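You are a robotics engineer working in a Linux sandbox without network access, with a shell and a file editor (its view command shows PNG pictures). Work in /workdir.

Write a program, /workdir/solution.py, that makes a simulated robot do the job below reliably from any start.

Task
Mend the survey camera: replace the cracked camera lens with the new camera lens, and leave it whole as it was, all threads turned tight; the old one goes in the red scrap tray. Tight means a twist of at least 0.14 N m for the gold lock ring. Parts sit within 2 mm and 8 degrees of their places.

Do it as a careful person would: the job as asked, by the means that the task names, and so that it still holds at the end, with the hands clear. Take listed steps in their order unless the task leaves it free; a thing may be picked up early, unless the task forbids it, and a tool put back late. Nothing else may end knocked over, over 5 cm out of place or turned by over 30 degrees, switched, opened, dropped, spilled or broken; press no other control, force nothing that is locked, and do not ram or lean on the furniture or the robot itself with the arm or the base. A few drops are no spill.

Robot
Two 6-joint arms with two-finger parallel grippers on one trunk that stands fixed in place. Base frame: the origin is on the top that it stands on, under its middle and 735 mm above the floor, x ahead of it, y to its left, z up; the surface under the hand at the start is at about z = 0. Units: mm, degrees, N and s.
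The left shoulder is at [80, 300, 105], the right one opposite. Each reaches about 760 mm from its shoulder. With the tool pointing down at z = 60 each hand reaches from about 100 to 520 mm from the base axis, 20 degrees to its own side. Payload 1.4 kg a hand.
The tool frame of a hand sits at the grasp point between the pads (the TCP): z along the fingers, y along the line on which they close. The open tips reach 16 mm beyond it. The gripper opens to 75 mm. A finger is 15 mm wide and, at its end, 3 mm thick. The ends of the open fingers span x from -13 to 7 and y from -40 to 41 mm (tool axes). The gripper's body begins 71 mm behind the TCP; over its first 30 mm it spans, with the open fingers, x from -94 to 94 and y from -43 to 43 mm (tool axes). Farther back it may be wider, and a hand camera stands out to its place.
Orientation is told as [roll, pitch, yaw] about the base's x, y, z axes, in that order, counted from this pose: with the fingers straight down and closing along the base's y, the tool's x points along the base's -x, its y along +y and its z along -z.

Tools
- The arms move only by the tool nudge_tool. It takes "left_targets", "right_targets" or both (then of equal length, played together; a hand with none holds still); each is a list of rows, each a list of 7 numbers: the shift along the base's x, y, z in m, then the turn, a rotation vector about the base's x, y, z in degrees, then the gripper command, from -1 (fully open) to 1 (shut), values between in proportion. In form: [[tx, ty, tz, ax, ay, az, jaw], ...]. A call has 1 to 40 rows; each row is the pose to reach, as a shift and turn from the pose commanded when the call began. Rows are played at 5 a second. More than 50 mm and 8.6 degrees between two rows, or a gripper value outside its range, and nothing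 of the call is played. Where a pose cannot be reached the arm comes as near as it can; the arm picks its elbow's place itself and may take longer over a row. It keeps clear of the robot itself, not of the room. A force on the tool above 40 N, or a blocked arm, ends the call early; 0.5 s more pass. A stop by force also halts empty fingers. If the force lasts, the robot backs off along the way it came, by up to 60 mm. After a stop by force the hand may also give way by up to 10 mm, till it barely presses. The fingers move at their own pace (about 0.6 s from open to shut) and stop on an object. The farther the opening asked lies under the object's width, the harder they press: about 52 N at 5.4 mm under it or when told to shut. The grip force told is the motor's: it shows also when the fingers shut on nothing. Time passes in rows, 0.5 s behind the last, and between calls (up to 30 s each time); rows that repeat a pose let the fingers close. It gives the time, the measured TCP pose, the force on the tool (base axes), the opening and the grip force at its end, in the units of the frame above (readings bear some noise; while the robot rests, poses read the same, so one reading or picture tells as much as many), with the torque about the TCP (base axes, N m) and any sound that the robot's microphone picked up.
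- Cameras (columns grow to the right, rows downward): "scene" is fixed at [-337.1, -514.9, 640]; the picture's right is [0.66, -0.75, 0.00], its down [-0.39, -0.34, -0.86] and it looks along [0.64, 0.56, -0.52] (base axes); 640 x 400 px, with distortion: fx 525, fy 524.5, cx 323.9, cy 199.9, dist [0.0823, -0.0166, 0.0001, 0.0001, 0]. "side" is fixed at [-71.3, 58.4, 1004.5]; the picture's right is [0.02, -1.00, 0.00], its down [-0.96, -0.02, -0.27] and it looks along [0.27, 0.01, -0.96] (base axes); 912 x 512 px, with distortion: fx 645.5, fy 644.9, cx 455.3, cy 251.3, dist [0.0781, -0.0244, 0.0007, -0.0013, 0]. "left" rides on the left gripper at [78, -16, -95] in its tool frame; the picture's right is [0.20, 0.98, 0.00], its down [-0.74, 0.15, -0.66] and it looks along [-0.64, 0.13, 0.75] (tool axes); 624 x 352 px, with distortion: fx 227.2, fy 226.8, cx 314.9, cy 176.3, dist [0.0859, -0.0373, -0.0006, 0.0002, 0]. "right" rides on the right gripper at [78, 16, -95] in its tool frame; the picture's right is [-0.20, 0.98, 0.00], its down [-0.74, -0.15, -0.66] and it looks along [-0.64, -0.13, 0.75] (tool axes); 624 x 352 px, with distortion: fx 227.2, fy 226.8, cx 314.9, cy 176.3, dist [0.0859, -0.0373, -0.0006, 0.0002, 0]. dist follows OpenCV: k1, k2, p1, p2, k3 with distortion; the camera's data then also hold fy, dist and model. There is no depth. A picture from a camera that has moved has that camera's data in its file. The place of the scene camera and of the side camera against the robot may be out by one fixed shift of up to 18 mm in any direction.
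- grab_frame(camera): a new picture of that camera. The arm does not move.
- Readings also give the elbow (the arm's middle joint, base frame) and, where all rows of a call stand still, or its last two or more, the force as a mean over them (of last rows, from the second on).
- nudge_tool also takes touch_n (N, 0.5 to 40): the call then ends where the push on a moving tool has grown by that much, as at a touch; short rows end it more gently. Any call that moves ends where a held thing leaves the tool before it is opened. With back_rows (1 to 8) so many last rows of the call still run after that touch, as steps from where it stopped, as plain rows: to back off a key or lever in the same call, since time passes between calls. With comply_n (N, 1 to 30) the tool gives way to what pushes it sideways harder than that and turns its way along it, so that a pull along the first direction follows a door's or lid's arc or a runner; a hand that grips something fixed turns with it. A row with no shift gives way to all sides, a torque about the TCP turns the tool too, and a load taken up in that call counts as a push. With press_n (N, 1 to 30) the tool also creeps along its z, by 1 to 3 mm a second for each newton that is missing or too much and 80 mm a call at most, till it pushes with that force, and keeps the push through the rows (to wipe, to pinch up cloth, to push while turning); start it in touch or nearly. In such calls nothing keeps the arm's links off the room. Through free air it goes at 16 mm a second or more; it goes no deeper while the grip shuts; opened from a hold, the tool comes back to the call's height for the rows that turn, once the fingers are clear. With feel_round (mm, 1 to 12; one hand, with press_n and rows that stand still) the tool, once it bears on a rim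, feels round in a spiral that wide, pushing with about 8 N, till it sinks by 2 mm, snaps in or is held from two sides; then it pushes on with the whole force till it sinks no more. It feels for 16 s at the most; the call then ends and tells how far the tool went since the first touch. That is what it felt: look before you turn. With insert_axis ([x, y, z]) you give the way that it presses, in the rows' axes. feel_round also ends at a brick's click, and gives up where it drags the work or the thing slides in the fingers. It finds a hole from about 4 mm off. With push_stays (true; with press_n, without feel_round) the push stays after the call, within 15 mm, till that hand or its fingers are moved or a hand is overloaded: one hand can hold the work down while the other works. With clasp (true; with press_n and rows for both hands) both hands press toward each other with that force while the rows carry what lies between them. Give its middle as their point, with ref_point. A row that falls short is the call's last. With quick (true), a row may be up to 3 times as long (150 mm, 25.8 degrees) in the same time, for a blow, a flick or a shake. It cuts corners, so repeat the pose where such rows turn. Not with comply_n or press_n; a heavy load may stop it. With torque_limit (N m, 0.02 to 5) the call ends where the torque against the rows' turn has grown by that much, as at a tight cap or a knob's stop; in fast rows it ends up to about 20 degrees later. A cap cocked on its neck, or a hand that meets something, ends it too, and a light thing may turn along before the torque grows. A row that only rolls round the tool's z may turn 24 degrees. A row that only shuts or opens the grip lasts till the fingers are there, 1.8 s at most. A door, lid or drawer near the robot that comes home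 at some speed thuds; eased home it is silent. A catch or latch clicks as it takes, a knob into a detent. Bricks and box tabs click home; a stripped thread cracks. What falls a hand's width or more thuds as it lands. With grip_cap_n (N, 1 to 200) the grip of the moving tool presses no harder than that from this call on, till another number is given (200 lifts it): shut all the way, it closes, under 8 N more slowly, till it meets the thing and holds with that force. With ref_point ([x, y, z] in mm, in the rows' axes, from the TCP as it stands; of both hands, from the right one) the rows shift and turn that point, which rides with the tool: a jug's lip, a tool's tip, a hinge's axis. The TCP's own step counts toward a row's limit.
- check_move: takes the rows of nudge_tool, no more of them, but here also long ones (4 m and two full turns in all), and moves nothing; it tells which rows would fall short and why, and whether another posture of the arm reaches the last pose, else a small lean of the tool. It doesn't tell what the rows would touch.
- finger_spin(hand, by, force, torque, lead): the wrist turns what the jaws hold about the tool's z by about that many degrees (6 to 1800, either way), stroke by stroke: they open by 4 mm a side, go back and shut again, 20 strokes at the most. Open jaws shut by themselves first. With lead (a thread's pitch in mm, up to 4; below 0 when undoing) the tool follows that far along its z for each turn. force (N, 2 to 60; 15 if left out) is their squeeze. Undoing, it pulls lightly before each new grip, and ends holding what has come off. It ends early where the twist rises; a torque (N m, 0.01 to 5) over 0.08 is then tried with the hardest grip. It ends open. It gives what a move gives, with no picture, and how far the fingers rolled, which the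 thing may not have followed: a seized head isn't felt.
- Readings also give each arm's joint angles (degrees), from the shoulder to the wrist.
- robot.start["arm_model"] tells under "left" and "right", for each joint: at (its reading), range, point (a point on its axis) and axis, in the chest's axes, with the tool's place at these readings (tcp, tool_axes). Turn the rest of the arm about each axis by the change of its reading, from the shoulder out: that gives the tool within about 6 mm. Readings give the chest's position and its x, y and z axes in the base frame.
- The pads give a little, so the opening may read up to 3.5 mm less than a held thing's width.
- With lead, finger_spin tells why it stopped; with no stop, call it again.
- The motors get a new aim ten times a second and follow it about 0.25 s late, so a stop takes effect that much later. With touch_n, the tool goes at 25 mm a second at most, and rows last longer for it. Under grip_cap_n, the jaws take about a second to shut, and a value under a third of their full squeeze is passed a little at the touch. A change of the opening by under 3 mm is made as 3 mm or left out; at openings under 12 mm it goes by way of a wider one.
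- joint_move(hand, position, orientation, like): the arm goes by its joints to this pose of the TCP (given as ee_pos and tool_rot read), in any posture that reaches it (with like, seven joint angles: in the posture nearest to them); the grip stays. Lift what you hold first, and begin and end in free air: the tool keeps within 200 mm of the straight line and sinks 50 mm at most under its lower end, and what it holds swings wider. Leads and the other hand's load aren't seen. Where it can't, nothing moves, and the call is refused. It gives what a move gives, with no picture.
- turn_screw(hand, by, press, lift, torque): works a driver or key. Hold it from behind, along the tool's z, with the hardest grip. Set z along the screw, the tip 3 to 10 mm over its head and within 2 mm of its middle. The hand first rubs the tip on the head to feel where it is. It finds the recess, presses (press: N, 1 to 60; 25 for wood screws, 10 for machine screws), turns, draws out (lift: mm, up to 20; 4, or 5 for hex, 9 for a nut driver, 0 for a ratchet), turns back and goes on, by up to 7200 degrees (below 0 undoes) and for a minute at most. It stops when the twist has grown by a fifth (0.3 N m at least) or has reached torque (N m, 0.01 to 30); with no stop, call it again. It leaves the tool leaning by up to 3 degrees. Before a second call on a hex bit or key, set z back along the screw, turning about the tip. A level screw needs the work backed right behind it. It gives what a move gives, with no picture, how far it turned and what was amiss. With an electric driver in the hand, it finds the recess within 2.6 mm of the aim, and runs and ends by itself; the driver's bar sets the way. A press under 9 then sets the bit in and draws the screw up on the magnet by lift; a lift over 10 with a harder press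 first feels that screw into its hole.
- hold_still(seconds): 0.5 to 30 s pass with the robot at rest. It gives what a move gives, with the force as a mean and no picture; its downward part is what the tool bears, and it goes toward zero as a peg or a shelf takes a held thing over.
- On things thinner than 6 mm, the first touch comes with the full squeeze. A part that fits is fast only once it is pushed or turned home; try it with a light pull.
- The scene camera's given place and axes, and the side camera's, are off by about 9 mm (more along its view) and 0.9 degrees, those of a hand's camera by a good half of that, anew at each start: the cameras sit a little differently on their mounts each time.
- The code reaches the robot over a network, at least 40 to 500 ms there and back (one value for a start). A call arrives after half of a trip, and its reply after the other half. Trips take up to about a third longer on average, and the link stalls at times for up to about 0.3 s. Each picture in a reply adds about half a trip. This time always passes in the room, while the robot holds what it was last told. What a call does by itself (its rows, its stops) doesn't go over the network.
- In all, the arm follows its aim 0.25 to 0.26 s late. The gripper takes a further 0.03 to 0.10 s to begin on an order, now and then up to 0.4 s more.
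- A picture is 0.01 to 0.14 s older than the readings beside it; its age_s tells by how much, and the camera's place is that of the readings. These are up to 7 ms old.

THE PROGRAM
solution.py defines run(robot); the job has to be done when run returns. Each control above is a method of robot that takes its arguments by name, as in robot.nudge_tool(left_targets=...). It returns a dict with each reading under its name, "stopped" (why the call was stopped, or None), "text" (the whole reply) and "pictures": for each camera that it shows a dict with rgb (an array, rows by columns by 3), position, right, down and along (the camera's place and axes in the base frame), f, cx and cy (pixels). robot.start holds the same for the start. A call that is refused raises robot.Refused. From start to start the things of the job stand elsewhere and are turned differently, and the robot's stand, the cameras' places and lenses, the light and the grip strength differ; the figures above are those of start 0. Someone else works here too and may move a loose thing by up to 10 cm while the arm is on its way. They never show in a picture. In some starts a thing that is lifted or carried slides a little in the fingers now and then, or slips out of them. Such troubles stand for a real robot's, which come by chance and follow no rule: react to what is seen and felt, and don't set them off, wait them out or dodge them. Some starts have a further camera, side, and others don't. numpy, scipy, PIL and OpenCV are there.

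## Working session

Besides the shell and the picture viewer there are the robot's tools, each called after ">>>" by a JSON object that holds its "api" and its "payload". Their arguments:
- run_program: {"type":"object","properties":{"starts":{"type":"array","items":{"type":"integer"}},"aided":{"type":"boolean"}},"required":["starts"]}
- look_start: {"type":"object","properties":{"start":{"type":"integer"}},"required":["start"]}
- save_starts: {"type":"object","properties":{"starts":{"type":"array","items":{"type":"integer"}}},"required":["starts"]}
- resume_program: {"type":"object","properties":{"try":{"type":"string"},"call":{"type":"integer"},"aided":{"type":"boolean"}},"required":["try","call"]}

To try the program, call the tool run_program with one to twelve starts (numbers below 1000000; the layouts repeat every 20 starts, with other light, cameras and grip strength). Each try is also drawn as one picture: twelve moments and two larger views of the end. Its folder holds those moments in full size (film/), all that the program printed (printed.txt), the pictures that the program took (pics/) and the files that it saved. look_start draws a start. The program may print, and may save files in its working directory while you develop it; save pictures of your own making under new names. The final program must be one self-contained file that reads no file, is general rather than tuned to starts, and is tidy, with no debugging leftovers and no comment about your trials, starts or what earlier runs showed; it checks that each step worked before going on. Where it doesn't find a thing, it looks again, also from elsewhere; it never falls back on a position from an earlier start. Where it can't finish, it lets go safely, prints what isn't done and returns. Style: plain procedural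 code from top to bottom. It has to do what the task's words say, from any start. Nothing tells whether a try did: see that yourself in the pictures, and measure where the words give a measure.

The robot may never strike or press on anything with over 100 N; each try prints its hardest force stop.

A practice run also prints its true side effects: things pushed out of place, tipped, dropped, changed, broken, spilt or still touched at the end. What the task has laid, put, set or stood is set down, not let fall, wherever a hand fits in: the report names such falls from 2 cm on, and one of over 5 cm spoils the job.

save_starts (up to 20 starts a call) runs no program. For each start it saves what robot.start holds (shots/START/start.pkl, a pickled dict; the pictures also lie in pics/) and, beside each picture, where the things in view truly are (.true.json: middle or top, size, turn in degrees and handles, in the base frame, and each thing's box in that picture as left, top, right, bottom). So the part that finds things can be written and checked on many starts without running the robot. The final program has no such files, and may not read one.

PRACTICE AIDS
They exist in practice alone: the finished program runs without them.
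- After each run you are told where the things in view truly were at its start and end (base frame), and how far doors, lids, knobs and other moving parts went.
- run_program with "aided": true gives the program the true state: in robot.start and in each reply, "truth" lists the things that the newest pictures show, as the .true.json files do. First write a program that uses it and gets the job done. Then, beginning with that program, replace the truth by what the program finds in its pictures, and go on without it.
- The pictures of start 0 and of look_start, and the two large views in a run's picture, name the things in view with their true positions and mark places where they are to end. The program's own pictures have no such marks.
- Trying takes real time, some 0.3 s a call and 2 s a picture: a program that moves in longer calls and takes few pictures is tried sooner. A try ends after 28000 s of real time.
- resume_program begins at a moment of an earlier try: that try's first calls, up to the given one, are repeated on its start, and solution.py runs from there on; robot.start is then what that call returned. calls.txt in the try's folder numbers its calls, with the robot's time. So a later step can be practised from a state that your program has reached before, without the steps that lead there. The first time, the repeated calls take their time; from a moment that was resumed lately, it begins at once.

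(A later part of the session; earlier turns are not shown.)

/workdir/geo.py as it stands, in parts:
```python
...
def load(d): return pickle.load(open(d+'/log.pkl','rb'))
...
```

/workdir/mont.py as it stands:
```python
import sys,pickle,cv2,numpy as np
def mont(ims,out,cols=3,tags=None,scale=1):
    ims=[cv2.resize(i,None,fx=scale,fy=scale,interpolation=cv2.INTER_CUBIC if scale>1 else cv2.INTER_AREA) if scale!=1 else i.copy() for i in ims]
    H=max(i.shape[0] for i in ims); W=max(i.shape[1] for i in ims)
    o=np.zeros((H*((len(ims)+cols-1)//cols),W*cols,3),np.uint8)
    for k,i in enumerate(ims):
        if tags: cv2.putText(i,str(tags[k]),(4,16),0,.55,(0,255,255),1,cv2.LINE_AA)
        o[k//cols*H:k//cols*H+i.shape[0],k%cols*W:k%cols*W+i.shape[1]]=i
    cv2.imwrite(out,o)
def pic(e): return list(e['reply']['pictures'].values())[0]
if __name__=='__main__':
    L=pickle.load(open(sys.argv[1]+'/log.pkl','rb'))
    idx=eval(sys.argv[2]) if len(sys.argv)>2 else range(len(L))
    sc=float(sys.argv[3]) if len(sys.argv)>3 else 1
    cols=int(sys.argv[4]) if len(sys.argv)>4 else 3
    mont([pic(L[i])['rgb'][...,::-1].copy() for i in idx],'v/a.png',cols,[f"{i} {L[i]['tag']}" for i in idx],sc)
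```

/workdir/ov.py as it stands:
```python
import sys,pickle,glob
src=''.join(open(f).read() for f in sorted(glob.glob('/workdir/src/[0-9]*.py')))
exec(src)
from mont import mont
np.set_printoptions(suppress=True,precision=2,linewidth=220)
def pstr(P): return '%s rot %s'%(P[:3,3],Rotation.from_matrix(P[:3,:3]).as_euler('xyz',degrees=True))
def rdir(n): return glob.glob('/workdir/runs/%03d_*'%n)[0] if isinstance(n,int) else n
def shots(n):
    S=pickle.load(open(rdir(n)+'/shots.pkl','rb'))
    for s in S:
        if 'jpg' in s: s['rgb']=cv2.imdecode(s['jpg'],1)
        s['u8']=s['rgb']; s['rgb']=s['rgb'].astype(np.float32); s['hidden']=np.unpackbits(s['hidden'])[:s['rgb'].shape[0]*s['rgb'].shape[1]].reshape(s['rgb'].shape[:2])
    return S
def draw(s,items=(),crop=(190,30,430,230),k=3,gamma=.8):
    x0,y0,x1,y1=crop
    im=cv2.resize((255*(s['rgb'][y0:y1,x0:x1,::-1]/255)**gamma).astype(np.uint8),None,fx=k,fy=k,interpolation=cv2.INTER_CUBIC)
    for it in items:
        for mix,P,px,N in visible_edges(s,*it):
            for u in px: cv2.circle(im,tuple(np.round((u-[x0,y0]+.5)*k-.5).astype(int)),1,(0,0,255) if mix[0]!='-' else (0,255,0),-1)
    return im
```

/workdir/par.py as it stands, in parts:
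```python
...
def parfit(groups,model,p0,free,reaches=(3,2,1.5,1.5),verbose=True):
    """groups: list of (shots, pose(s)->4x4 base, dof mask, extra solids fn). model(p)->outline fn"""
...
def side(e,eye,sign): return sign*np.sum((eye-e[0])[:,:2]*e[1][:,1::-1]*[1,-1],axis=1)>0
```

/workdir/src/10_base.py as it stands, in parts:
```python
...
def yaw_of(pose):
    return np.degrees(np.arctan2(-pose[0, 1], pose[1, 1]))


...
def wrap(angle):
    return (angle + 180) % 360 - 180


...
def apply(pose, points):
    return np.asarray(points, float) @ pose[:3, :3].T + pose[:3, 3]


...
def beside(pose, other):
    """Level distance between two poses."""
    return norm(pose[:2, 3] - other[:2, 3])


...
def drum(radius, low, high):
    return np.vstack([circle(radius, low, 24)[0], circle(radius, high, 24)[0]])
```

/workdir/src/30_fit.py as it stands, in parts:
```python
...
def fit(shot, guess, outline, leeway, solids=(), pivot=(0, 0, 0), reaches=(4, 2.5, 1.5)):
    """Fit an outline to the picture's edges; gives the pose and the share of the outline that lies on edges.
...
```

```bash
cd /workdir; cat > t10.py <<'E'
from ov import *
import re
ims=[];tags=[]
def lastlook(r,pat):
    out=[]
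    for l in open(r+'/log.txt'):
        m=re.search(r'look (\d+) ',l)
        if m: k=int(m.group(1))
        if pat in l: out.append((k,l))
    return out
for r in ('runs/016_start1','runs/016_start2','runs/016_start4','runs/016_start5'):
    S=shots(r)
    for k,l in lastlook(r,'EXC refit')[:2]:
        s=S[k]; name=re.search("the (.*) is not",l).group(1); P=s['things'][name]
        ol=lens_outline if 'lens' in name else (mounted_ring_outline if P[2,3]>30 else ring_outline)
        P2,sh=fit(s,P,ol,(3,3,3,0,0,0))
        ims.append(draw(s,[(P2,ol)],(255,70,375,210),4,.6)); tags.append(f'{r[-2:]} {k} {name} {sh:.2f}')
mont(ims,'v/a.png',3,tags)
E
python3 t10.py;  grep -v "\.move" runs/016_start6/log.txt | sed -n '/bring new/,$p' | head -50 | cut -c1-220
```

```text
 180 bring new lens <lambda> 179.65
 180   plan_carry new lens ([279.43 -51.11  63.35]) 179.65 -> ((1, 0, 30), <[279.4 -51.1  63.4] y179.7 t0.0>, True)
 182   take new lens (1, 0, 30)
 185     look 28 right sure <[317.3  98.  140.3] y-59.8 t8.5> jump (1.14, 0.59) F [-4.8 -5.1 -1.9] gap 49.7 gold[400, -219, 7] y59 t0 crack[258, -285, 24] y-130 t0 new[316, 100, 20] y109 t0
 185     refit new lens shot 12 0 -> <[316.1  98.7   0. ] y17.7 t0.0> share 0.92
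 185     mark_yaw shot <[316.1  98.7   0. ] y17.7 t0.0> -> (17.68, 69.16)
 187     look 29 right sure <[316.6  96.8  74.5] y-60.0 t0.3> jump (1.28, 0.08) F [-4.6 -4.5 -0.9] gap 49.7 gold[400, -219, 7] y59 t0 crack[258, -285, 24] y-130 t0 new[316, 100, 20] y109 t0
 187     refit new lens shot 5 0 -> <[316.1  98.3   0. ] y17.7 t0.0> share 0.92
 187     mark_yaw shot <[316.1  98.3   0. ] y17.7 t0.0> -> (377.48, 71.74)
 192     look 30 right sure <[316.8  97.2  39.4] y-60.3 t0.2> jump (2.49, 0.27) F [3.2 4.4 0.9] gap 49.7 gold[400, -219, 7] y59 t0 crack[258, -285, 24] y-130 t0 new[316, 100, 20] y109 t0
 192     refit new lens shot 3 0 -> <[316.1  98.3   0. ] y17.7 t0.0> share 0.87
 192     mark_yaw shot <[316.1  98.3   0. ] y17.7 t0.0> -> (376.62, 80.55)
 195     look 31 right sure <[317.5  99.8  41.8] y-60.1 t0.7> jump (1.01, 0.15) F [0.3 0.7 0. ] gap 28.8 gold[400, -219, 7] y59 t0 crack[258, -285, 24] y-130 t0 new[318, 102, 22] y109 t0
 195     refit new lens shot 3 0 -> <[318.6  98.5   0. ] y17.7 t0.0> share 0.63
 195     mark_yaw shot <[318.6  98.5   0. ] y17.7 t0.0> -> (375.84, 59.79)
 198     slide right <[317.5  99.8  63.8] y-60.1 t0.7> 12 16 -> True
 199     look 32 right sure <[317.9 100.5  67.3] y-60.1 t0.9> jump (1.00, 0.18) F [-3.2 -4.3 -1.9] gap 28.8 gold[400, -219, 7] y59 t0 crack[258, -285, 24] y-130 t0 new[318, 103, 47] y109 t1
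 199     grip change [ 2.49  0.33 -2.59 -0.61  0.31  0.  ] 0.85
 199   plan_carry new lens ([279.43 -51.11  63.35]) 179.65 -> ((1, 0, 30), <[279.4 -51.1  63.4] y179.7 t0.0>, True)
 200   put <[279.4 -51.1  63.4] y179.7 t0.0>
 203     look 33 right sure <[279.5 -50.5 137.8] y102.2 t0.6> jump (1.77, 0.09) F [ 0.9  2.6 -0.1] gap 28.8 gold[400, -219, 7] y59 t0 crack[258, -285, 24] y-130 t0 new[280, -50, 118] y-89 t0
 203     grip change [-4.57 -1.77  1.92  2.37 -4.28 -0.04] 0.65
 203     aim <[279.4 -51.1  63.4] y179.7 t0.0> shot -> <[279.8 -51.3  63.4] y179.7 t0.0>
 206     look 34 right sure <[279.6 -52.9 126.1] y103.2 t1.0> jump (0.91, 0.20) F [2.  4.6 0.4] gap 28.8 gold[400, -219, 7] y59 t0 crack[258, -285, 24] y-130 t0 new[280, -52, 106] y-88 t1
 206     grip change [-3.97 -1.26  1.54  1.66 -3.83 -0.04] 0.58
 206     aim <[279.8 -51.3  63.4] y179.7 t0.0> shot -> <[279.8 -51.5  63.4] y179.7 t0.0>
 206     lower <[279.8 -51.5  63.4] y179.7 t0.0> 14.65
 214       slide right <[280.4 -53.1 115.8] y102.8 t0.7> 2.50 9 -> True
 215       slide right <[280.4 -53.1 108.1] y102.8 t0.7> 5 9 -> False
 215      -> 9.95
 215     EXC put Setback('the new lens does not go down to its place')
 215   recover
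 220     slide right <[280.2 -53.3 135.1] y102.8 t0.6> 7 20 -> True
 220   plan_carry new lens ([279.75 -51.47  63.35]) 179.65 -> ((1, 0, 30), <[279.8 -51.5  63.4] y179.7 t0.0>, True)
 221   put <[279.8 -51.5  63.4] y179.7 t0.0>
 223     look 35 right sure <[280.1 -53.2 143.2] y102.8 t0.3> jump (1.00, 0.17) F [-2.5 -3.1 -2.9] gap 28.8 gold[400, -219, 7] y59 t0 crack[258, -285, 24] y-130 t0 new[281, -52, 123] y-88 t0
 223     grip change [-4.9  -1.55  2.26  2.05 -4.27 -0.04] 0.62
 223     aim <[279.8 -51.5  63.4] y179.7 t0.0> shot -> <[279.6 -51.4  63.4] y179.7 t0.0>
 228     look 36 right sure <[280.4 -53.5 124.2] y102.7 t1.0> jump (0.82, 0.27) F [1.9 3.5 1.5] gap 28.8 gold[400, -219, 7] y59 t0 crack[258, -285, 24] y-130 t0 new[281, -53, 104] y-89 t1
 228     grip change [ 4.46  0.35 -4.18 -0.67  1.41  0.01] 0.73
 228     aim <[279.6 -51.4  63.4] y179.7 t0.0> shot -> <[280.1 -51.6  63.4] y179.7 t0.0>
 228     lower <[280.1 -51.6  63.4] y179.7 t0.0> 14.65
 233       slide right <[280.7 -53.2 115.8] y102.8 t0.7> 2.50 9 -> True
 235       slide right <[280.7 -53.2 108.1] y102.8 t0.7> 5 9 -> False
 235      -> 9.27
 235     EXC put Setback('the new lens does not go down to its place')
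 235   recover
 240     slide right <[280.3 -53.9 134.4] y102.8 t0.6> 7 20 -> True
 240   plan_carry new lens ([280.07 -51.61  63.35]) 179.65 -> ((1, 0, 30), <[280.1 -51.6  63.4] y179.7 t0.0>, True)
 241   put <[280.1 -51.6  63.4] y179.7 t0.0>
```

View /workdir/v/a.png

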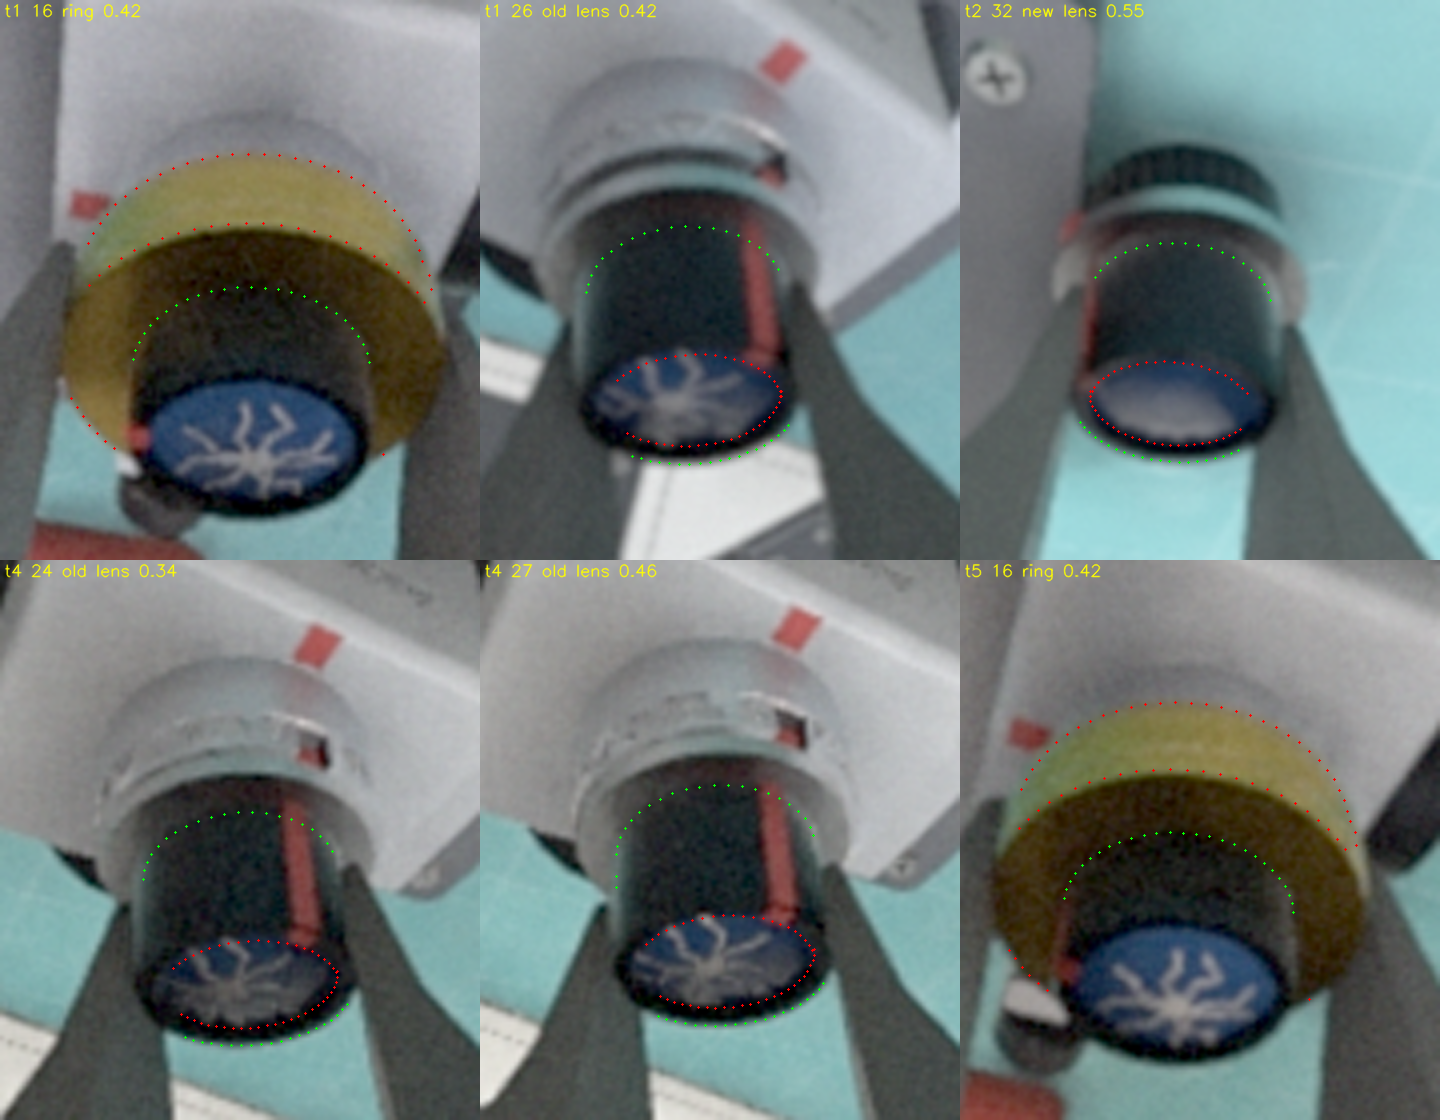

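```bash
cd /workdir; awk '$1>=187 && $1<=216' runs/016_start6/log.txt | grep -E "move|look" | cut -c1-190; cat > t10.py <<'E'
from ov import *
S=shots('runs/016_start6')
ims=[];tags=[]
for k in (30,31,32,33,34,36):
    s=S[k]; h=s['held']; P=s['tool']@h['grip'] if h else s['things']['new lens']
    ims.append(draw(s,[(P,held_lens_outline)],(255,70,375,210),4,.6)); tags.append(k)
mont(ims,'v/a.png',3,tags)
E
python3 t10.py
```

```text
 187     look 29 right sure <[316.6  96.8  74.5] y-60.0 t0.3> jump (1.28, 0.08) F [-4.6 -4.5 -0.9] gap 49.7 gold[400, -219, 7] y59 t0 crack[258, -285, 24] y-130 t0 new[316, 100, 20] y109 t0
 188       .move 1 <[316.1  98.3  60.5] y-60.0 t0.0> miss [-1.6 -1.5 -2.1 -0.6  0.5 -0.1] F [3.3 2.1 0.9] gap 49.7
 189       .move 1 <[316.1  98.3  60.5] y-60.0 t0.0> miss [-0.8 -0.1 -1.8 -0.2  0.2 -0.1] F [ 0.4  0.2 -1.3] gap 49.7
 190       .move 1 <[316.1  98.3  60.5] y-60.0 t0.0> miss [ 0.4  0.6 -1.3  0.   0.1 -0.2] F [ 0.7  0.8 -1.4] gap 49.7
 191       .move 1 <[316.1  98.3  38.5] y-60.0 t0.0> miss [-1.2 -0.1  2.   0.1 -0.1 -0.1] F [3.2 4.4 0.9] gap 49.7
 192     look 30 right sure <[316.8  97.2  39.4] y-60.3 t0.2> jump (2.49, 0.27) F [3.2 4.4 0.9] gap 49.7 gold[400, -219, 7] y59 t0 crack[258, -285, 24] y-130 t0 new[316, 100, 20] y109 t0
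 193       .move 1 <[316.1  98.3  38.5] y-60.0 t0.0> miss [ 0.5  0.1  0.8  0.3 -0.  -0.2] F [ 0.5  0.3 -0.5] gap 49.7
 194       .move 1 <[316.5  98.4  39.3] y-60.2 t0.3> miss [ 1.7  1.5  1.8  0.4 -0.4 -0. ] F [0.3 0.7 0. ] gap 28.8
 195     look 31 right sure <[317.5  99.8  41.8] y-60.1 t0.7> jump (1.01, 0.15) F [0.3 0.7 0. ] gap 28.8 gold[400, -219, 7] y59 t0 crack[258, -285, 24] y-130 t0 new[318, 102, 22] y109 t0
 196       .move 1 <[317.5  99.8  53.8] y-60.1 t0.7> miss [ 0.4  0.2 -2.1 -0.  -0.   0. ] F [-2.7 -2.8 -2.7] gap 28.8
 197       .move 1 <[317.5  99.8  63.7] y-60.1 t0.7> miss [-0.9 -0.1 -1.6 -0.1  0.   0.1] F [-0.9 -1.  -2.5] gap 28.8
 198       .move 1 <[317.5  99.8  63.8] y-60.1 t0.7> miss [-0.   0.   2.9 -0.  -0.   0.1] F [-3.2 -4.3 -1.9] gap 28.8
 199     look 32 right sure <[317.9 100.5  67.3] y-60.1 t0.9> jump (1.00, 0.18) F [-3.2 -4.3 -1.9] gap 28.8 gold[400, -219, 7] y59 t0 crack[258, -285, 24] y-130 t0 new[318, 103, 47] y109 t1
 202       .move 29 <[280.1 -52.7 140. ] y102.8 t0.7> miss [ 0.5  0.9 -1.6  0.1 -0.2 -0.6] F [ 0.9  2.6 -0.1] gap 28.8
 203     look 33 right sure <[279.5 -50.5 137.8] y102.2 t0.6> jump (1.77, 0.09) F [ 0.9  2.6 -0.1] gap 28.8 gold[400, -219, 7] y59 t0 crack[258, -285, 24] y-130 t0 new[280, -50, 118] y-89 t0
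 204       .move 1 <[280.4 -52.9 127.8] y102.8 t0.7> miss [-0.5 -2.   0.1 -0.4  0.5  0.1] F [2.2 3.7 1.9] gap 28.8
 205       .move 1 <[280.4 -52.9 126.8] y102.8 t0.7> miss [ 0.1 -0.2 -0.7 -0.1  0.2  0.2] F [2.  4.6 0.4] gap 28.8
 206     look 34 right sure <[279.6 -52.9 126.1] y103.2 t1.0> jump (0.91, 0.20) F [2.  4.6 0.4] gap 28.8 gold[400, -219, 7] y59 t0 crack[258, -285, 24] y-130 t0 new[280, -52, 106] y-88 t1
 207         .move 1 <[280.4 -53.1 123.6] y102.8 t0.7> miss [-0.5  0.2  0.6  0.   0.1  0.4] F [2.7 3.7 0.9] gap 28.8
 208         .move 1 <[280.4 -53.1 121.7] y102.8 t0.7> miss [ 0.3 -0.7 -0.3  0.   0.1  0.2] F [1.8 3.4 1.1] gap 28.8
 209         .move 1 <[280.4 -53.1 118.9] y102.8 t0.7> miss [-0.8  1.3  0.7  0.2 -0.2  0.1] F [1.7 2.2 0.5] gap 28.8
 210         .move 1 <[280.4 -53.1 117. ] y102.8 t0.7> miss [-0.1  0.2  0.4  0.2 -0.1 -0.2] F [-1.5 -1.1  0. ] gap 28.8
 211         .move 1 <[280.4 -53.1 115.8] y102.8 t0.7> miss [ 0.2 -0.1  1.5  0.2 -0.1 -0.2] F [0.8 2.3 3.8] gap 28.8
 212         .move 1 <[280.4 -53.1 115.8] y102.8 t0.7> miss [-0.   0.   1.3  0.2 -0.2 -0.2] F [2.2 3.9 7.6] gap 28.8
 213         .move 1 <[280.4 -53.1 115.8] y102.8 t0.7> miss [ 0.3 -0.4  1.   0.1 -0.1 -0.2] F [-3.3 -2.3  3.7] gap 28.8
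 214         .move 1 <[280.4 -53.1 115.8] y102.8 t0.7> miss [-0.4  0.3  0.6  0.  -0.2  0. ] F [-0.3  0.6  7.7] gap 28.8
 215         .move 1 <[280.4 -53.1 111.4] y102.8 t0.7> miss [-0.2 -0.2  3.7 -0.1 -0.4  0. ] F [-2.   2.5 17.5] gap 28.8
 216       .move 1 <[280.2 -53.3 122.1] y102.8 t0.6> miss [ 0.7  0.1 -5.5 -0.3  0.4 -0.1] F [-2.4 -2.4  2.7] gap 28.8
```

View /workdir/v/a.png

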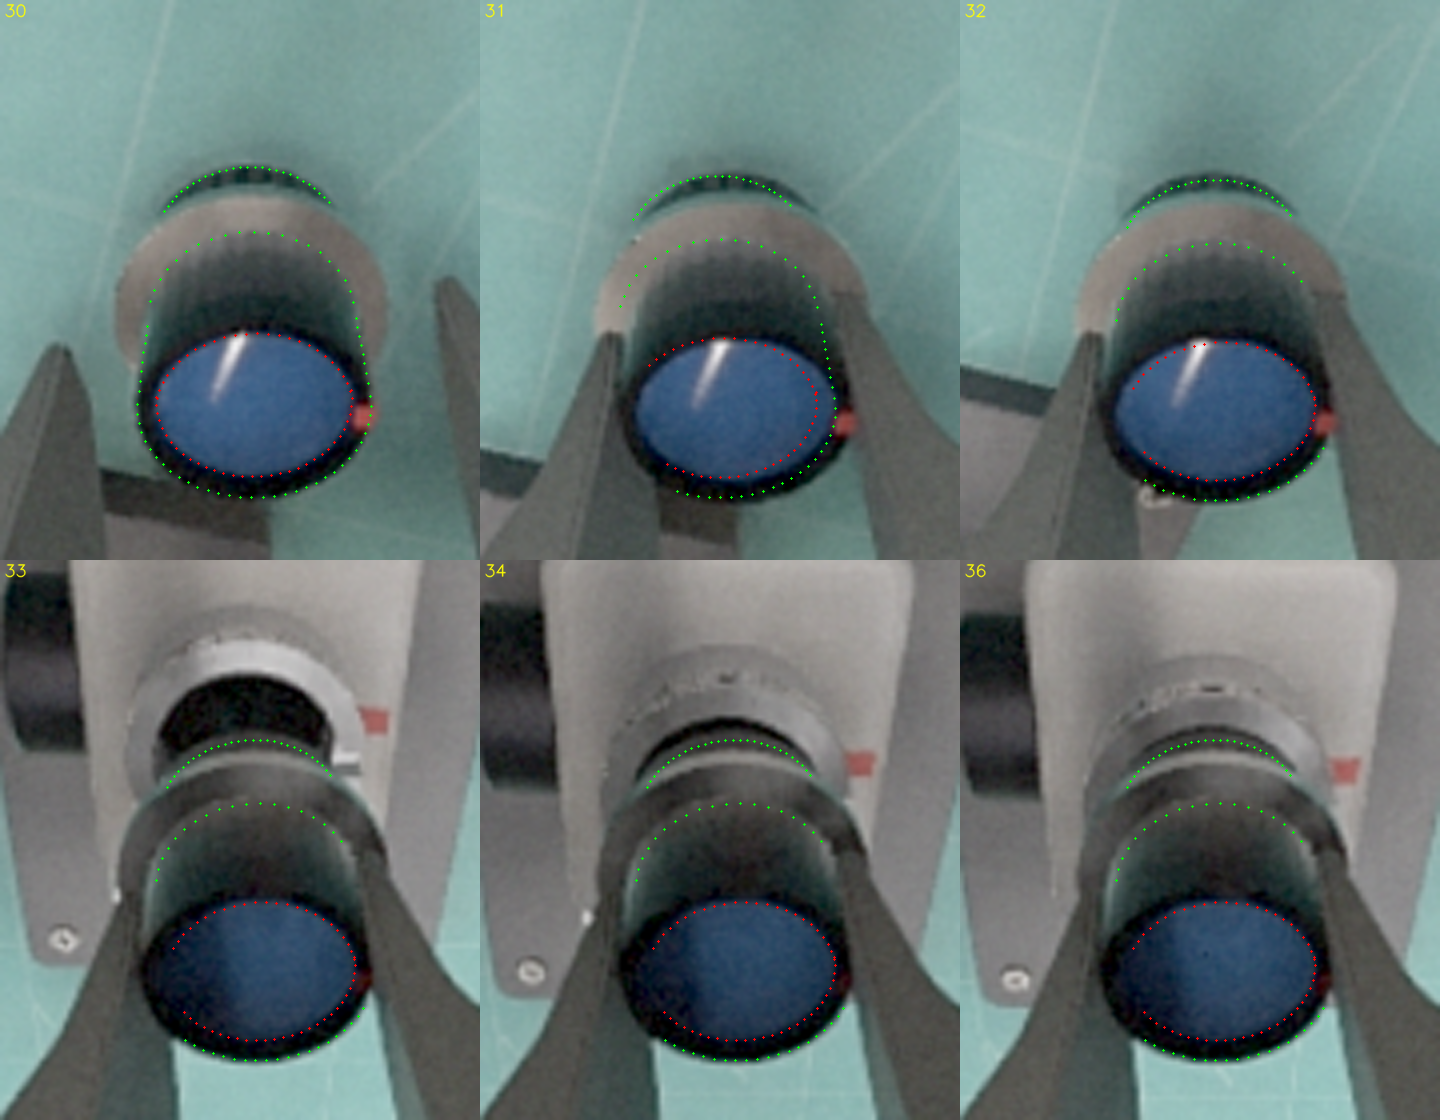

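```bash
cd /workdir; cat > an.py <<'E'
from ov import *
NM={'ring':'gold','old lens':'crack','new lens':'new'}
def tr(s,name):
    for o in s['truth'] or []:
        if o['name'].startswith(NM[name]): return o
def tpose(s,name,off):
    o=tr(s,name)
    if o is None: return None
    return np.array(o['centre'])+off,o['yaw'],o['tilt']
def offset(S):
    v=[s['things']['vise'][:3,3] for s in S if 'ring' in s['things']]
    g=[tr(s,'ring')['centre'] for s in S[:8] if tr(s,'ring')][0]
    return np.r_[np.median(v,axis=0)[:2]-g[:2],0]
def held_report(r):
    S=shots(r); off=offset(S); out=[]; cur=None
    for k,s in enumerate(S):
        h=s['held']
        if not h: cur=None; continue
        t=tpose(s,h['name'],off)
        if t is None: continue
        P=s['tool']@h['grip']; c=apply(P,(0,0,7.1 if h['name']=='ring' else 19.6))
        e=s['tool'][:3,:3].T@(t[0]-c)
        if cur!=h['name']: out.append('\n  '+h['name']+':'); cur=h['name']
        out.append('%d(%.0f %.0f %.0f t%d%s)'%(k,*e,t[2],'' if h['name']=='ring' else ' y%.0f'%wrap(t[1]-90-yaw_of(P))))
    print(r,' '.join(out))
if __name__=='__main__':
    for r in sorted(glob.glob('runs/%s*'%sys.argv[1])): held_report(r)
E
python3 an.py 016 | cut -c1-250; for s in 1 2 3 5 6; do grep "\.move" runs/016_start$s/log.txt | awk '{g=$NF; if (pg-g>10 && g<35) print; pg=g}' | cut -c1-150; done
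```

```text
runs/016_start1 
  ring: 20(0 -1 1 t0) 21(-1 -0 -1 t1) 22(-1 0 -1 t0) 
  old lens: 30(3 1 -2 t0 y1) 31(2 1 -2 t1 y2) 32(2 1 -2 t0 y1) 
  new lens: 38(0 1 0 t0 y-1) 39(1 -0 1 t1 y-2) 40(1 -0 1 t0 y-2) 
  ring: 46(-1 1 -0 t0) 47(0 0 0 t0) 48(-0 -0 1 t0)
runs/016_start2 
  ring: 18(0 0 -2 t0) 19(2 -1 -1 t2) 20(3 -1 -2 t3) 
  old lens: 25(1 1 0 t1 y1) 26(1 1 0 t1 y2) 27(1 0 -0 t0 y2) 
  new lens: 38(1 0 -1 t1 y-4) 39(2 -1 -0 t0 y-4) 40(2 -1 0 t1 y-4) 
  ring: 46(1 -0 0 t0) 47(1 -1 0 t1) 48(0 -0 1 t0)
runs/016_start3 
  ring: 17(-0 -0 -0 t0) 18(0 0 0 t1) 19(0 -0 -1 t0) 
  old lens: 24(1 0 0 t0 y-1) 25(0 0 0 t0 y-2) 26(0 -0 0 t1 y-1) 
  new lens: 32(1 0 -0 t0 y0) 33(0 0 -0 t1 y1) 34(0 -0 -0 t0 y1) 
  ring: 40(1 1 -0 t0) 41(-0 0 0 t0) 42(-0 0 0 t0)
runs/016_start4 
  ring: 18(0 -1 0 t0) 19(1 -1 -0 t1) 20(-0 0 -0 t0)
runs/016_start5 
  ring: 20(1 -0 -2 t0) 21(-0 0 -2 t1) 22(-0 0 -1 t0) 
  old lens: 27(0 0 1 t0 y2) 28(-0 0 1 t0 y2) 29(-1 0 1 t1 y2) 
  new lens: 35(1 0 -0 t0 y-2) 36(-0 0 0 t1 y-2) 37(-0 -0 0 t0 y-2) 
  ring: 43(-0 0 0 t0) 44(2 0 -0 t1) 45(1 1 -0 t1)
runs/016_start6 
  ring: 17(-0 -0 -1 t0) 18(1 -0 -0 t1) 19(0 -0 -0 t1) 
  old lens: 24(0 -0 1 t0 y1) 25(-0 -0 1 t0 y2) 26(0 -0 0 t0 y2) 
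  new lens: 32(3 -0 -2 t1 y2) 33(2 -0 -2 t0 y2) 34(2 -0 -2 t1 y2) 35(2 -1 -2 t0 y2) 36(2 -0 -2 t1 y1) 37(2 0 -2 t0 y2) 38(2 -0 -3 t1 y1) 39(3 0 -2 t1 y2) 40(2 -0 -2 t1 y2) 41(3 -0 -1 t0 y3) 42(3 0 -1 t1 y4) 43(3 0 -2 t1 y3) 44(3 -0 -1 t1 y3) 45(2 -0 
 182       .move 1 <[280.3  48.4 101.8] y50.0 t16.2> miss [ 0.3  1.4  2.2  0.1 -0.2 -0. ] F [-3.2 -4.6 -0.2] gap 28.7
 199       .move 1 <[279.1  48.1 101.4] y50.1 t16.0> miss [-0.   0.4  1.   0.1  0.1  0. ] F [1.1 0.1 0.4] gap 28.8
 233       .move 1 <[236.  197.2  39.6] y20.3 t8.2> miss [ 0.2  0.4 -0.5 -0.   0.1  0.2] F [ 2.2 -2.5  1.5] gap 28.7
 158       .move 1 <[378.   -2.2 104.1] y40.1 t16.5> miss [ 1.   1.   1.9  0.2 -0.2 -0.5] F [2.9 3.6 4.5] gap 28.6
 193       .move 1 <[357.8 116.1  40.5] y-0.0 t16.0> miss [ 0.3  0.8 -0.3  0.1 -0.1  0. ] F [-3.4  2.1  1.3] gap 28.9
 215       .move 1 <[358.2 117.4  39.4] y0.1 t16.0> miss [-0.  -0.3 -0.5 -0.   0.1 -0.1] F [-2.7  0.9  1.1] gap 28.9
 168       .move 1 <[278.3 103.5 103.2] y-40.0 t16.0> miss [ 1.  -0.6  0.5 -0.2 -0.2  0.1] F [-3.8  2.9  0.7] gap 28.6
 211       .move 1 <[109.9 144.9  38.4] y9.9 t16.1> miss [ 0.5 -0.5 -0.2 -0.   0.1 -0.1] F [0.2 5.4 0. ] gap 28.6
 191       .move 1 <[228.9   0.1 103.2] y60.2 t8.2> miss [-0.1 -0.5 -0.9 -0.4  0.3 -0.2] F [-1.9 -2.3  0.3] gap 28.8
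 227       .move 1 <[217.9 159.7  39.1] y-90.0 t8.2> miss [-0.1  0.  -0.8  0.1  0.1 -0. ] F [ 2.  -1.8  1.6] gap 28.7
 160       .move 1 <[279.6 -51.4 102.3] y39.8 t8.1> miss [0.2 0.4 0.2 0.1 0.1 0.1] F [-3.5 -3.3 -0.1] gap 28.8
 194       .move 1 <[316.5  98.4  39.3] y-60.2 t0.3> miss [ 1.7  1.5  1.8  0.4 -0.4 -0. ] F [0.3 0.7 0. ] gap 28.8
```

```bash
cd /workdir; cat > t10.py <<'E'
from ov import *
L=pickle.load(open('runs/016_start6/calls.pkl','rb'))
for c in L[187:200]:
    r=c['reply']; rows=c['args'].get('right_targets')
    print(c['n'],c['name'],r.get('clock'),r.get('right_ee_pos'),r.get('right_tool_rot'),r.get('right_joint angles'),len(rows or []),None if not rows else np.round(np.array(rows[-1])*[1000,1000,1000,1,1,1,1],2), [k for k in r][:6] if c['n']==192 else '')
print(L[193]['reply']['text'][:300])
E
python3 t10.py
```

```text
188 nudge_tool 367.6 [311.3, 102.3, 64.1] [-0.8, 2.5, -55.8] [52.0, 44.9, 0.0, 56.5, 78.6, 87.4, 107.8] 2 [ -0.52   1.51 -14.02   0.17  -0.3   -0.05  -0.33] 
189 nudge_tool 368.9 [312.1, 103.7, 64.4] [-0.4, 2.6, -55.8] [52.1, 44.8, 0.0, 56.6, 78.1, 87.4, 107.9] 2 [ 1.58  1.51  2.08  0.56 -0.52  0.03 -0.33] 
190 nudge_tool 370.2 [313.3, 104.4, 64.9] [-0.1, 2.7, -55.9] [52.0, 44.8, 0.0, 56.5, 77.9, 87.4, 107.9] 2 [ 0.78  0.11  1.78  0.25 -0.25  0.05 -0.33] 
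191 nudge_tool 371.9 [311.6, 103.7, 46.2] [0.1, 2.7, -55.8] [52.1, 44.2, 0.0, 61.8, 73.0, 87.4, 108.0] 4 [ -0.45  -0.61 -20.72  -0.    -0.06   0.17  -0.33] 
192 grab_frame None None None None 0 None ['stopped', 'text', 'taken', 'truth']
193 nudge_tool 373.9 [311.3, 104.9, 46.1] [0.2, 2.8, -55.7] [52.2, 44.2, 0.0, 61.9, 72.9, 87.4, 108.0] 2 [-0.74  1.11 -0.89 -0.19 -0.03  0.3  -0.33] 
194 nudge_tool 376.3 [313.0, 106.4, 47.9] [0.7, 2.9, -55.7] [52.2, 44.3, 0.0, 61.4, 72.8, 87.5, 107.9] 4 [ 0. -0.  0. -0. -0.  0.  1.] 
195 grab_frame None None None None 0 None 
196 nudge_tool 378.3 [313.4, 106.6, 57.8] [0.7, 2.9, -55.7] [52.2, 44.3, 0.0, 59.1, 75.1, 87.5, 107.9] 2 [ 0.05 -0.02 11.98  0.   -0.   -0.    1.  ] 
197 nudge_tool 379.6 [312.2, 106.3, 68.2] [0.6, 2.8, -55.6] [52.3, 44.3, 0.0, 56.7, 77.6, 87.5, 107.9] 2 [-0.3  -0.24 11.98  0.    0.   -0.01  1.  ] 
198 nudge_tool 381.1 [313.1, 106.4, 72.7] [0.7, 2.9, -55.6] [52.2, 44.4, 0.0, 55.6, 78.5, 87.5, 107.9] 2 [ 0.9   0.06  1.66  0.14 -0.02 -0.11  1.  ] 
199 grab_frame None None None None 0 None 
200 check_move None None None None 11 [ -31.79 -150.51   30.49    3.6    -6.42  162.89    1.  ] 
clock: 376.3
left_ee_pos: [239.9, 423.0, 138.9]
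left_tool_rot: [-0.3, -5.3, 32.8]
left_ft_force: [-0.7, -0.4, 0.2]
left_mean force: [-0.21, 0.02, -0.09]
left_ft_torque: [-0.03, 0.01, -0.01]
left_finger_gap: 74.9
left_finger_force: 0.0
left_joint angles: [-34.4, -7.0, 0.0, 107.3, 74.4, 89.5, -1.6]
le
```

```bash
cd /workdir; cat > t10.py <<'E'
from an import *
ims=[];tags=[]
for r,ks in (('runs/016_start1',(30,38,39)),('runs/016_start2',(25,38,40)),('runs/016_start3',(24,32,34)),('runs/016_start5',(27,35,36))):
    S=shots(r)
    for k in ks:
        s=S[k]; ims.append(draw(s,[],(265,75,365,205),3,.6)); tags.append(f'{r[-1]} {k}')
for r,ks in (('runs/016_start1',(20,46,48)),('runs/016_start2',(20,46,48))):
    S=shots(r)
    for k in ks:
        s=S[k]; ims.append(draw(s,[],(265,75,365,205),3,.6)); tags.append(f'{r[-1]} {k}')
mont(ims,'v/a.png',6,tags)
E
python3 t10.py
```

```text
(no output)
```

View /workdir/v/a.png

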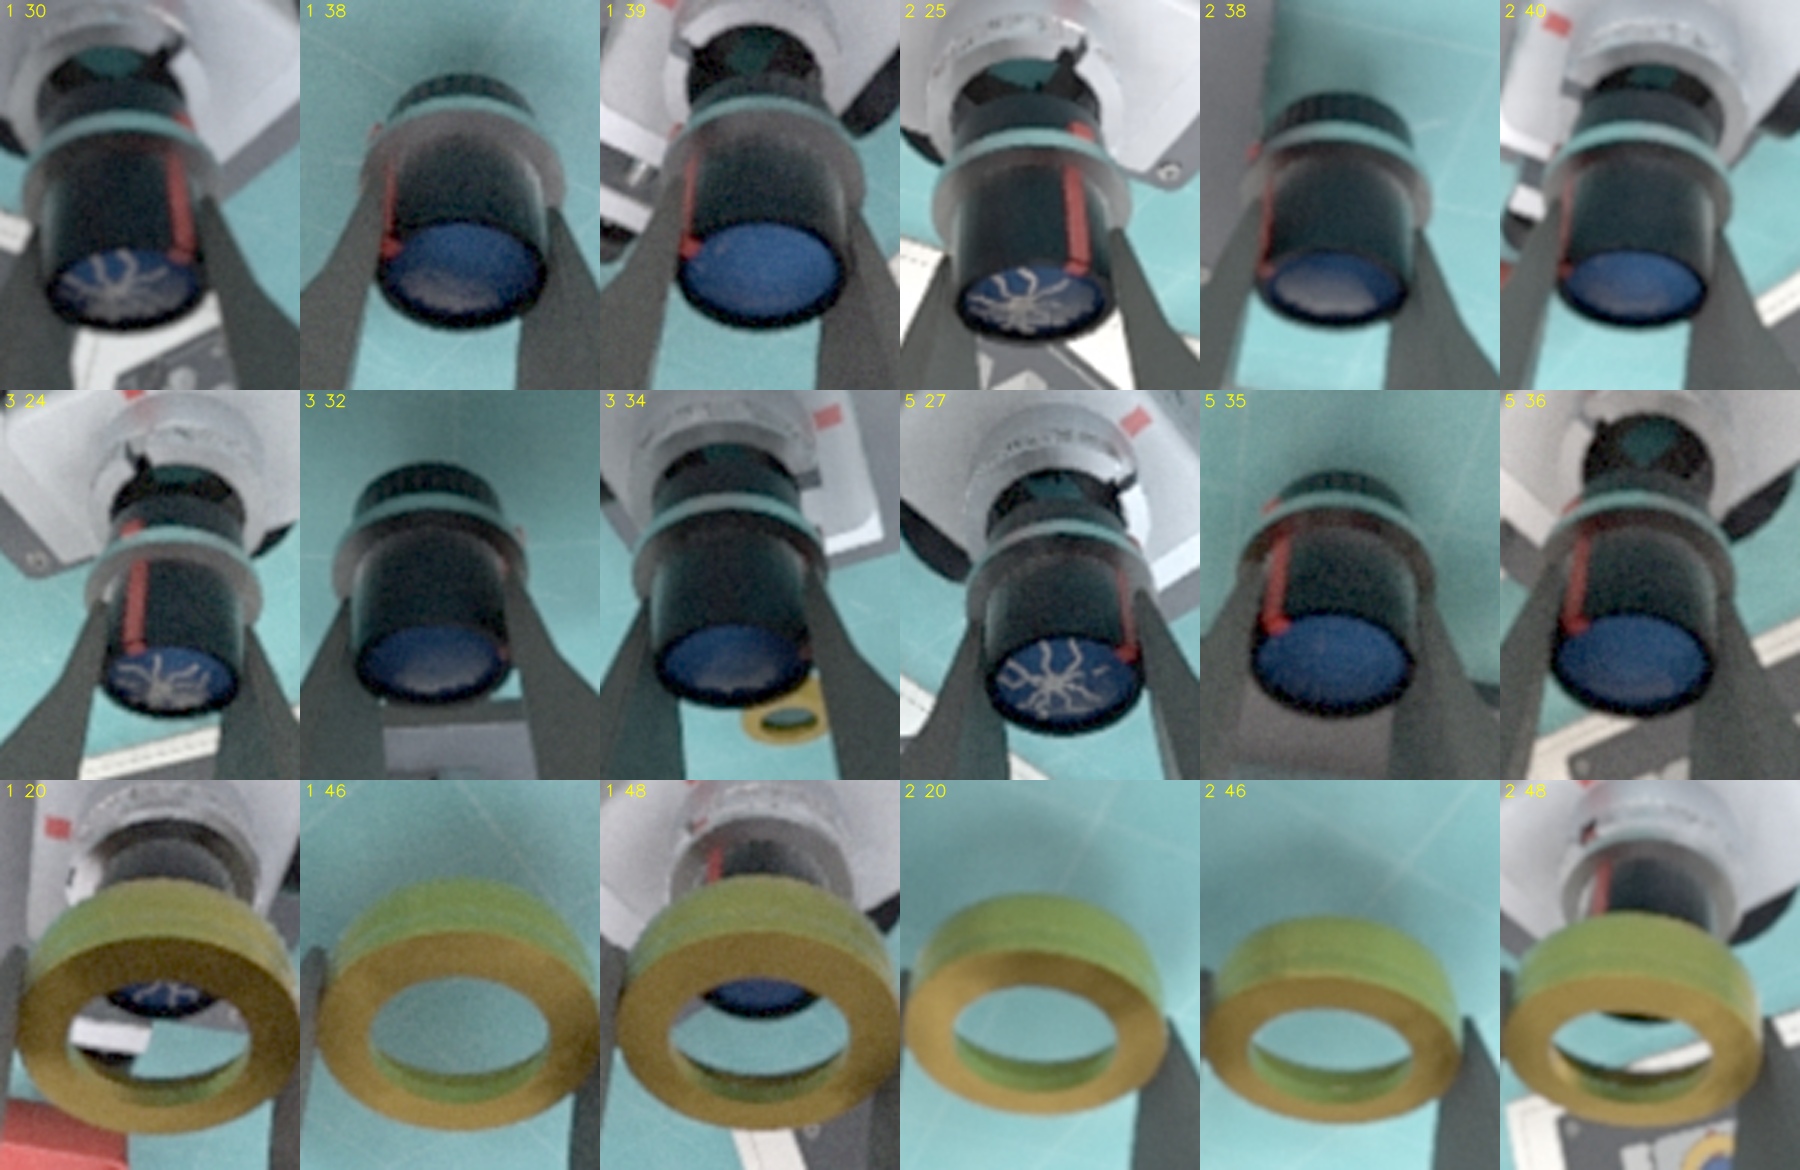

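```bash
cd /workdir; cat > t11.py <<'E'
from par import *
from an import tr,offset
G=[]
def model(p,eye):
    c=circle
    E=[('blue',c(p['g1'],p['gz1'],60),-1,[]),('blue',c(p['g2'],38.1,60),1,[]),('-light',c(p['r'],38.1,60),-1,[]),
       ('-light',c(p['fr'],p['f1'],90),1,[]),('light',c(p['fr'],p['f2'],90),1,[]),('-light',c(p['s'],0,90),1,[drum(18.5,15,18)])]
    out=[]
    for i,(m,e,sg,own) in enumerate(E):
        sel=side(e,eye,sg)
        if i in(3,4): d=eye[:2]/norm(eye[:2]); sel&=(e[0][:,:2]@d>(13 if i==4 else 10))
        out.append((m,*e,own,sel))
    return out
for r in sorted(glob.glob('runs/016_*'))+['runs/015_start0']:
    S=shots(r)
    ks=[k for k,s in enumerate(S) if not s['held'] and 'new lens' in s['things'] and s['gap']>45 and s['tool'][2,3]<100 and beside(s['tool'],s['things']['new lens'])<6 and s['things']['new lens'][2,3]<1]
    if not ks: continue
    P=S[ks[-1]]['things']['new lens']; print(r,ks)
    for k in ks[-2:]: G.append(([S[k]],lambda s,P=P:P,(1,1,0,0,0,0),{}))
p,X=parfit(G,model,dict(g1=12.4,gz1=36.3,g2=12.3,r=14.6,fr=19.5,f1=18,f2=15,s=15.3),['gz1','g2','r','f1','f2','s','fr'])
E
python3 t11.py | cut -c1-150 | awk 'NR<=8 || /edge [345]/ || /group/' | head -60
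```

```text
runs/016_start1 [35, 36]
runs/016_start2 [30, 31, 35, 36]
runs/016_start3 [29, 30]
runs/016_start5 [32, 33]
runs/016_start6 [29, 30]
runs/015_start0 [31, 32, 37, 39, 40]
{'g1': 12.4, 'gz1': 35.99, 'g2': 12.5, 'r': 14.48, 'fr': 19.01, 'f1': 16.65, 'f2': 13.02, 's': 15.64}
group 0 [236.8  196.87   0.  ] rot [  0.     0.   -90.76] [-0.15  0.18  0.    0.    0.    0.  ]
   edge 4 n 24 strong 0.83 med 0.13 mad 0.13 inl 0.79
   edge 5 n 29 strong 0.97 med 0.01 mad 0.15 inl 0.86
group 1 [236.97 196.98   0.  ] rot [  0.     0.   -90.76] [-0.26  0.35  0.    0.    0.    0.  ]
   edge 3 n 29 strong 0.90 med -0.17 mad 0.17 inl 0.90
   edge 4 n 24 strong 1.00 med 0.02 mad 0.09 inl 1.00
   edge 5 n 36 strong 0.89 med 0.12 mad 0.17 inl 0.89
group 2 [360.67 116.59   0.  ] rot [   0.      0.   -106.34] [0.07 0.19 0.   0.   0.   0.  ]
   edge 3 n 29 strong 0.76 med 0.11 mad 0.11 inl 0.69
   edge 4 n 24 strong 0.83 med -0.15 mad 0.15 inl 0.83
   edge 5 n 38 strong 0.82 med -0.02 mad 0.30 inl 0.71
group 3 [360.93 116.74   0.  ] rot [   0.      0.   -106.34] [-0.15  0.4   0.    0.    0.    0.  ]
   edge 3 n 29 strong 0.79 med 0.11 mad 0.11 inl 0.79
   edge 4 n 24 strong 1.00 med -0.08 mad 0.08 inl 1.00
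   edge 5 n 41 strong 0.85 med 0.02 mad 0.31 inl 0.68
group 4 [111.08 145.84   0.  ] rot [  0.     0.   109.76] [-0.08 -0.29  0.    0.    0.    0.  ]
   edge 3 n 29 strong 0.66 med -0.04 mad 0.08 inl 0.66
   edge 4 n 23 strong 0.83 med 0.03 mad 0.08 inl 0.83
   edge 5 n 38 strong 0.92 med 0.13 mad 0.24 inl 0.89
group 5 [111.35 145.53   0.  ] rot [  0.     0.   109.76] [-0.47 -0.44  0.    0.    0.    0.  ]
   edge 3 n 29 strong 0.90 med -0.17 mad 0.17 inl 0.83
   edge 4 n 24 strong 0.96 med 0.13 mad 0.13 inl 0.96
   edge 5 n 40 strong 1.00 med 0.10 mad 0.14 inl 1.00
group 6 [218.18 158.66   0.  ] rot [  0.     0.   139.56] [-0.21  0.13  0.    0.    0.    0.  ]
   edge 3 n 29 strong 0.90 med 0.12 mad 0.23 inl 0.86
   edge 4 n 23 strong 0.70 med -0.19 mad 0.19 inl 0.70
   edge 5 n 30 strong 1.00 med 0.14 mad 0.22 inl 0.97
group 7 [218.09 158.5    0.  ] rot [  0.     0.   139.56] [-0.24  0.31  0.    0.    0.    0.  ]
   edge 3 n 29 strong 1.00 med 0.03 mad 0.11 inl 0.97
   edge 4 n 24 strong 0.88 med -0.02 mad 0.05 inl 0.88
   edge 5 n 38 strong 0.89 med 0.18 mad 0.26 inl 0.82
group 8 [316.23  98.17   0.  ] rot [ 0.    0.   17.67] [ 0.06 -0.17  0.    0.    0.    0.  ]
   edge 4 n 24 strong 0.92 med 1.01 mad 1.01 inl 0.08
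   edge 5 n 18 strong 1.00 med -0.49 mad 0.49 inl 0.83
group 9 [316.19  98.16   0.  ] rot [ 0.    0.   17.67] [ 0.02 -0.17  0.    0.    0.    0.  ]
   edge 3 n 29 strong 0.24 med -0.41 mad 0.86 inl 0.10
   edge 4 n 23 strong 0.87 med 0.03 mad 0.15 inl 0.78
   edge 5 n 29 strong 1.00 med -0.22 mad 0.22 inl 0.90
group 10 [100.34  99.4    0.  ] rot [ 0.    0.   36.56] [-0.15 -0.06  0.    0.    0.    0.  ]
   edge 3 n 29 strong 0.03 med 0.12 mad 0.12 inl 0.03
   edge 4 n 23 strong 0.65 med 0.69 mad 0.69 inl 0.35
   edge 5 n 21 strong 1.00 med -0.31 mad 0.31 inl 0.90
group 11 [100.28  99.31   0.  ] rot [ 0.    0.   36.56] [-0.25 -0.09  0.    0.    0.    0.  ]
   edge 3 n 29 strong 0.41 med -0.10 mad 0.10 inl 0.41
   edge 4 n 24 strong 0.75 med -0.05 mad 0.21 inl 0.67
   edge 5 n 30 strong 0.90 med -0.04 mad 0.16 inl 0.90
```

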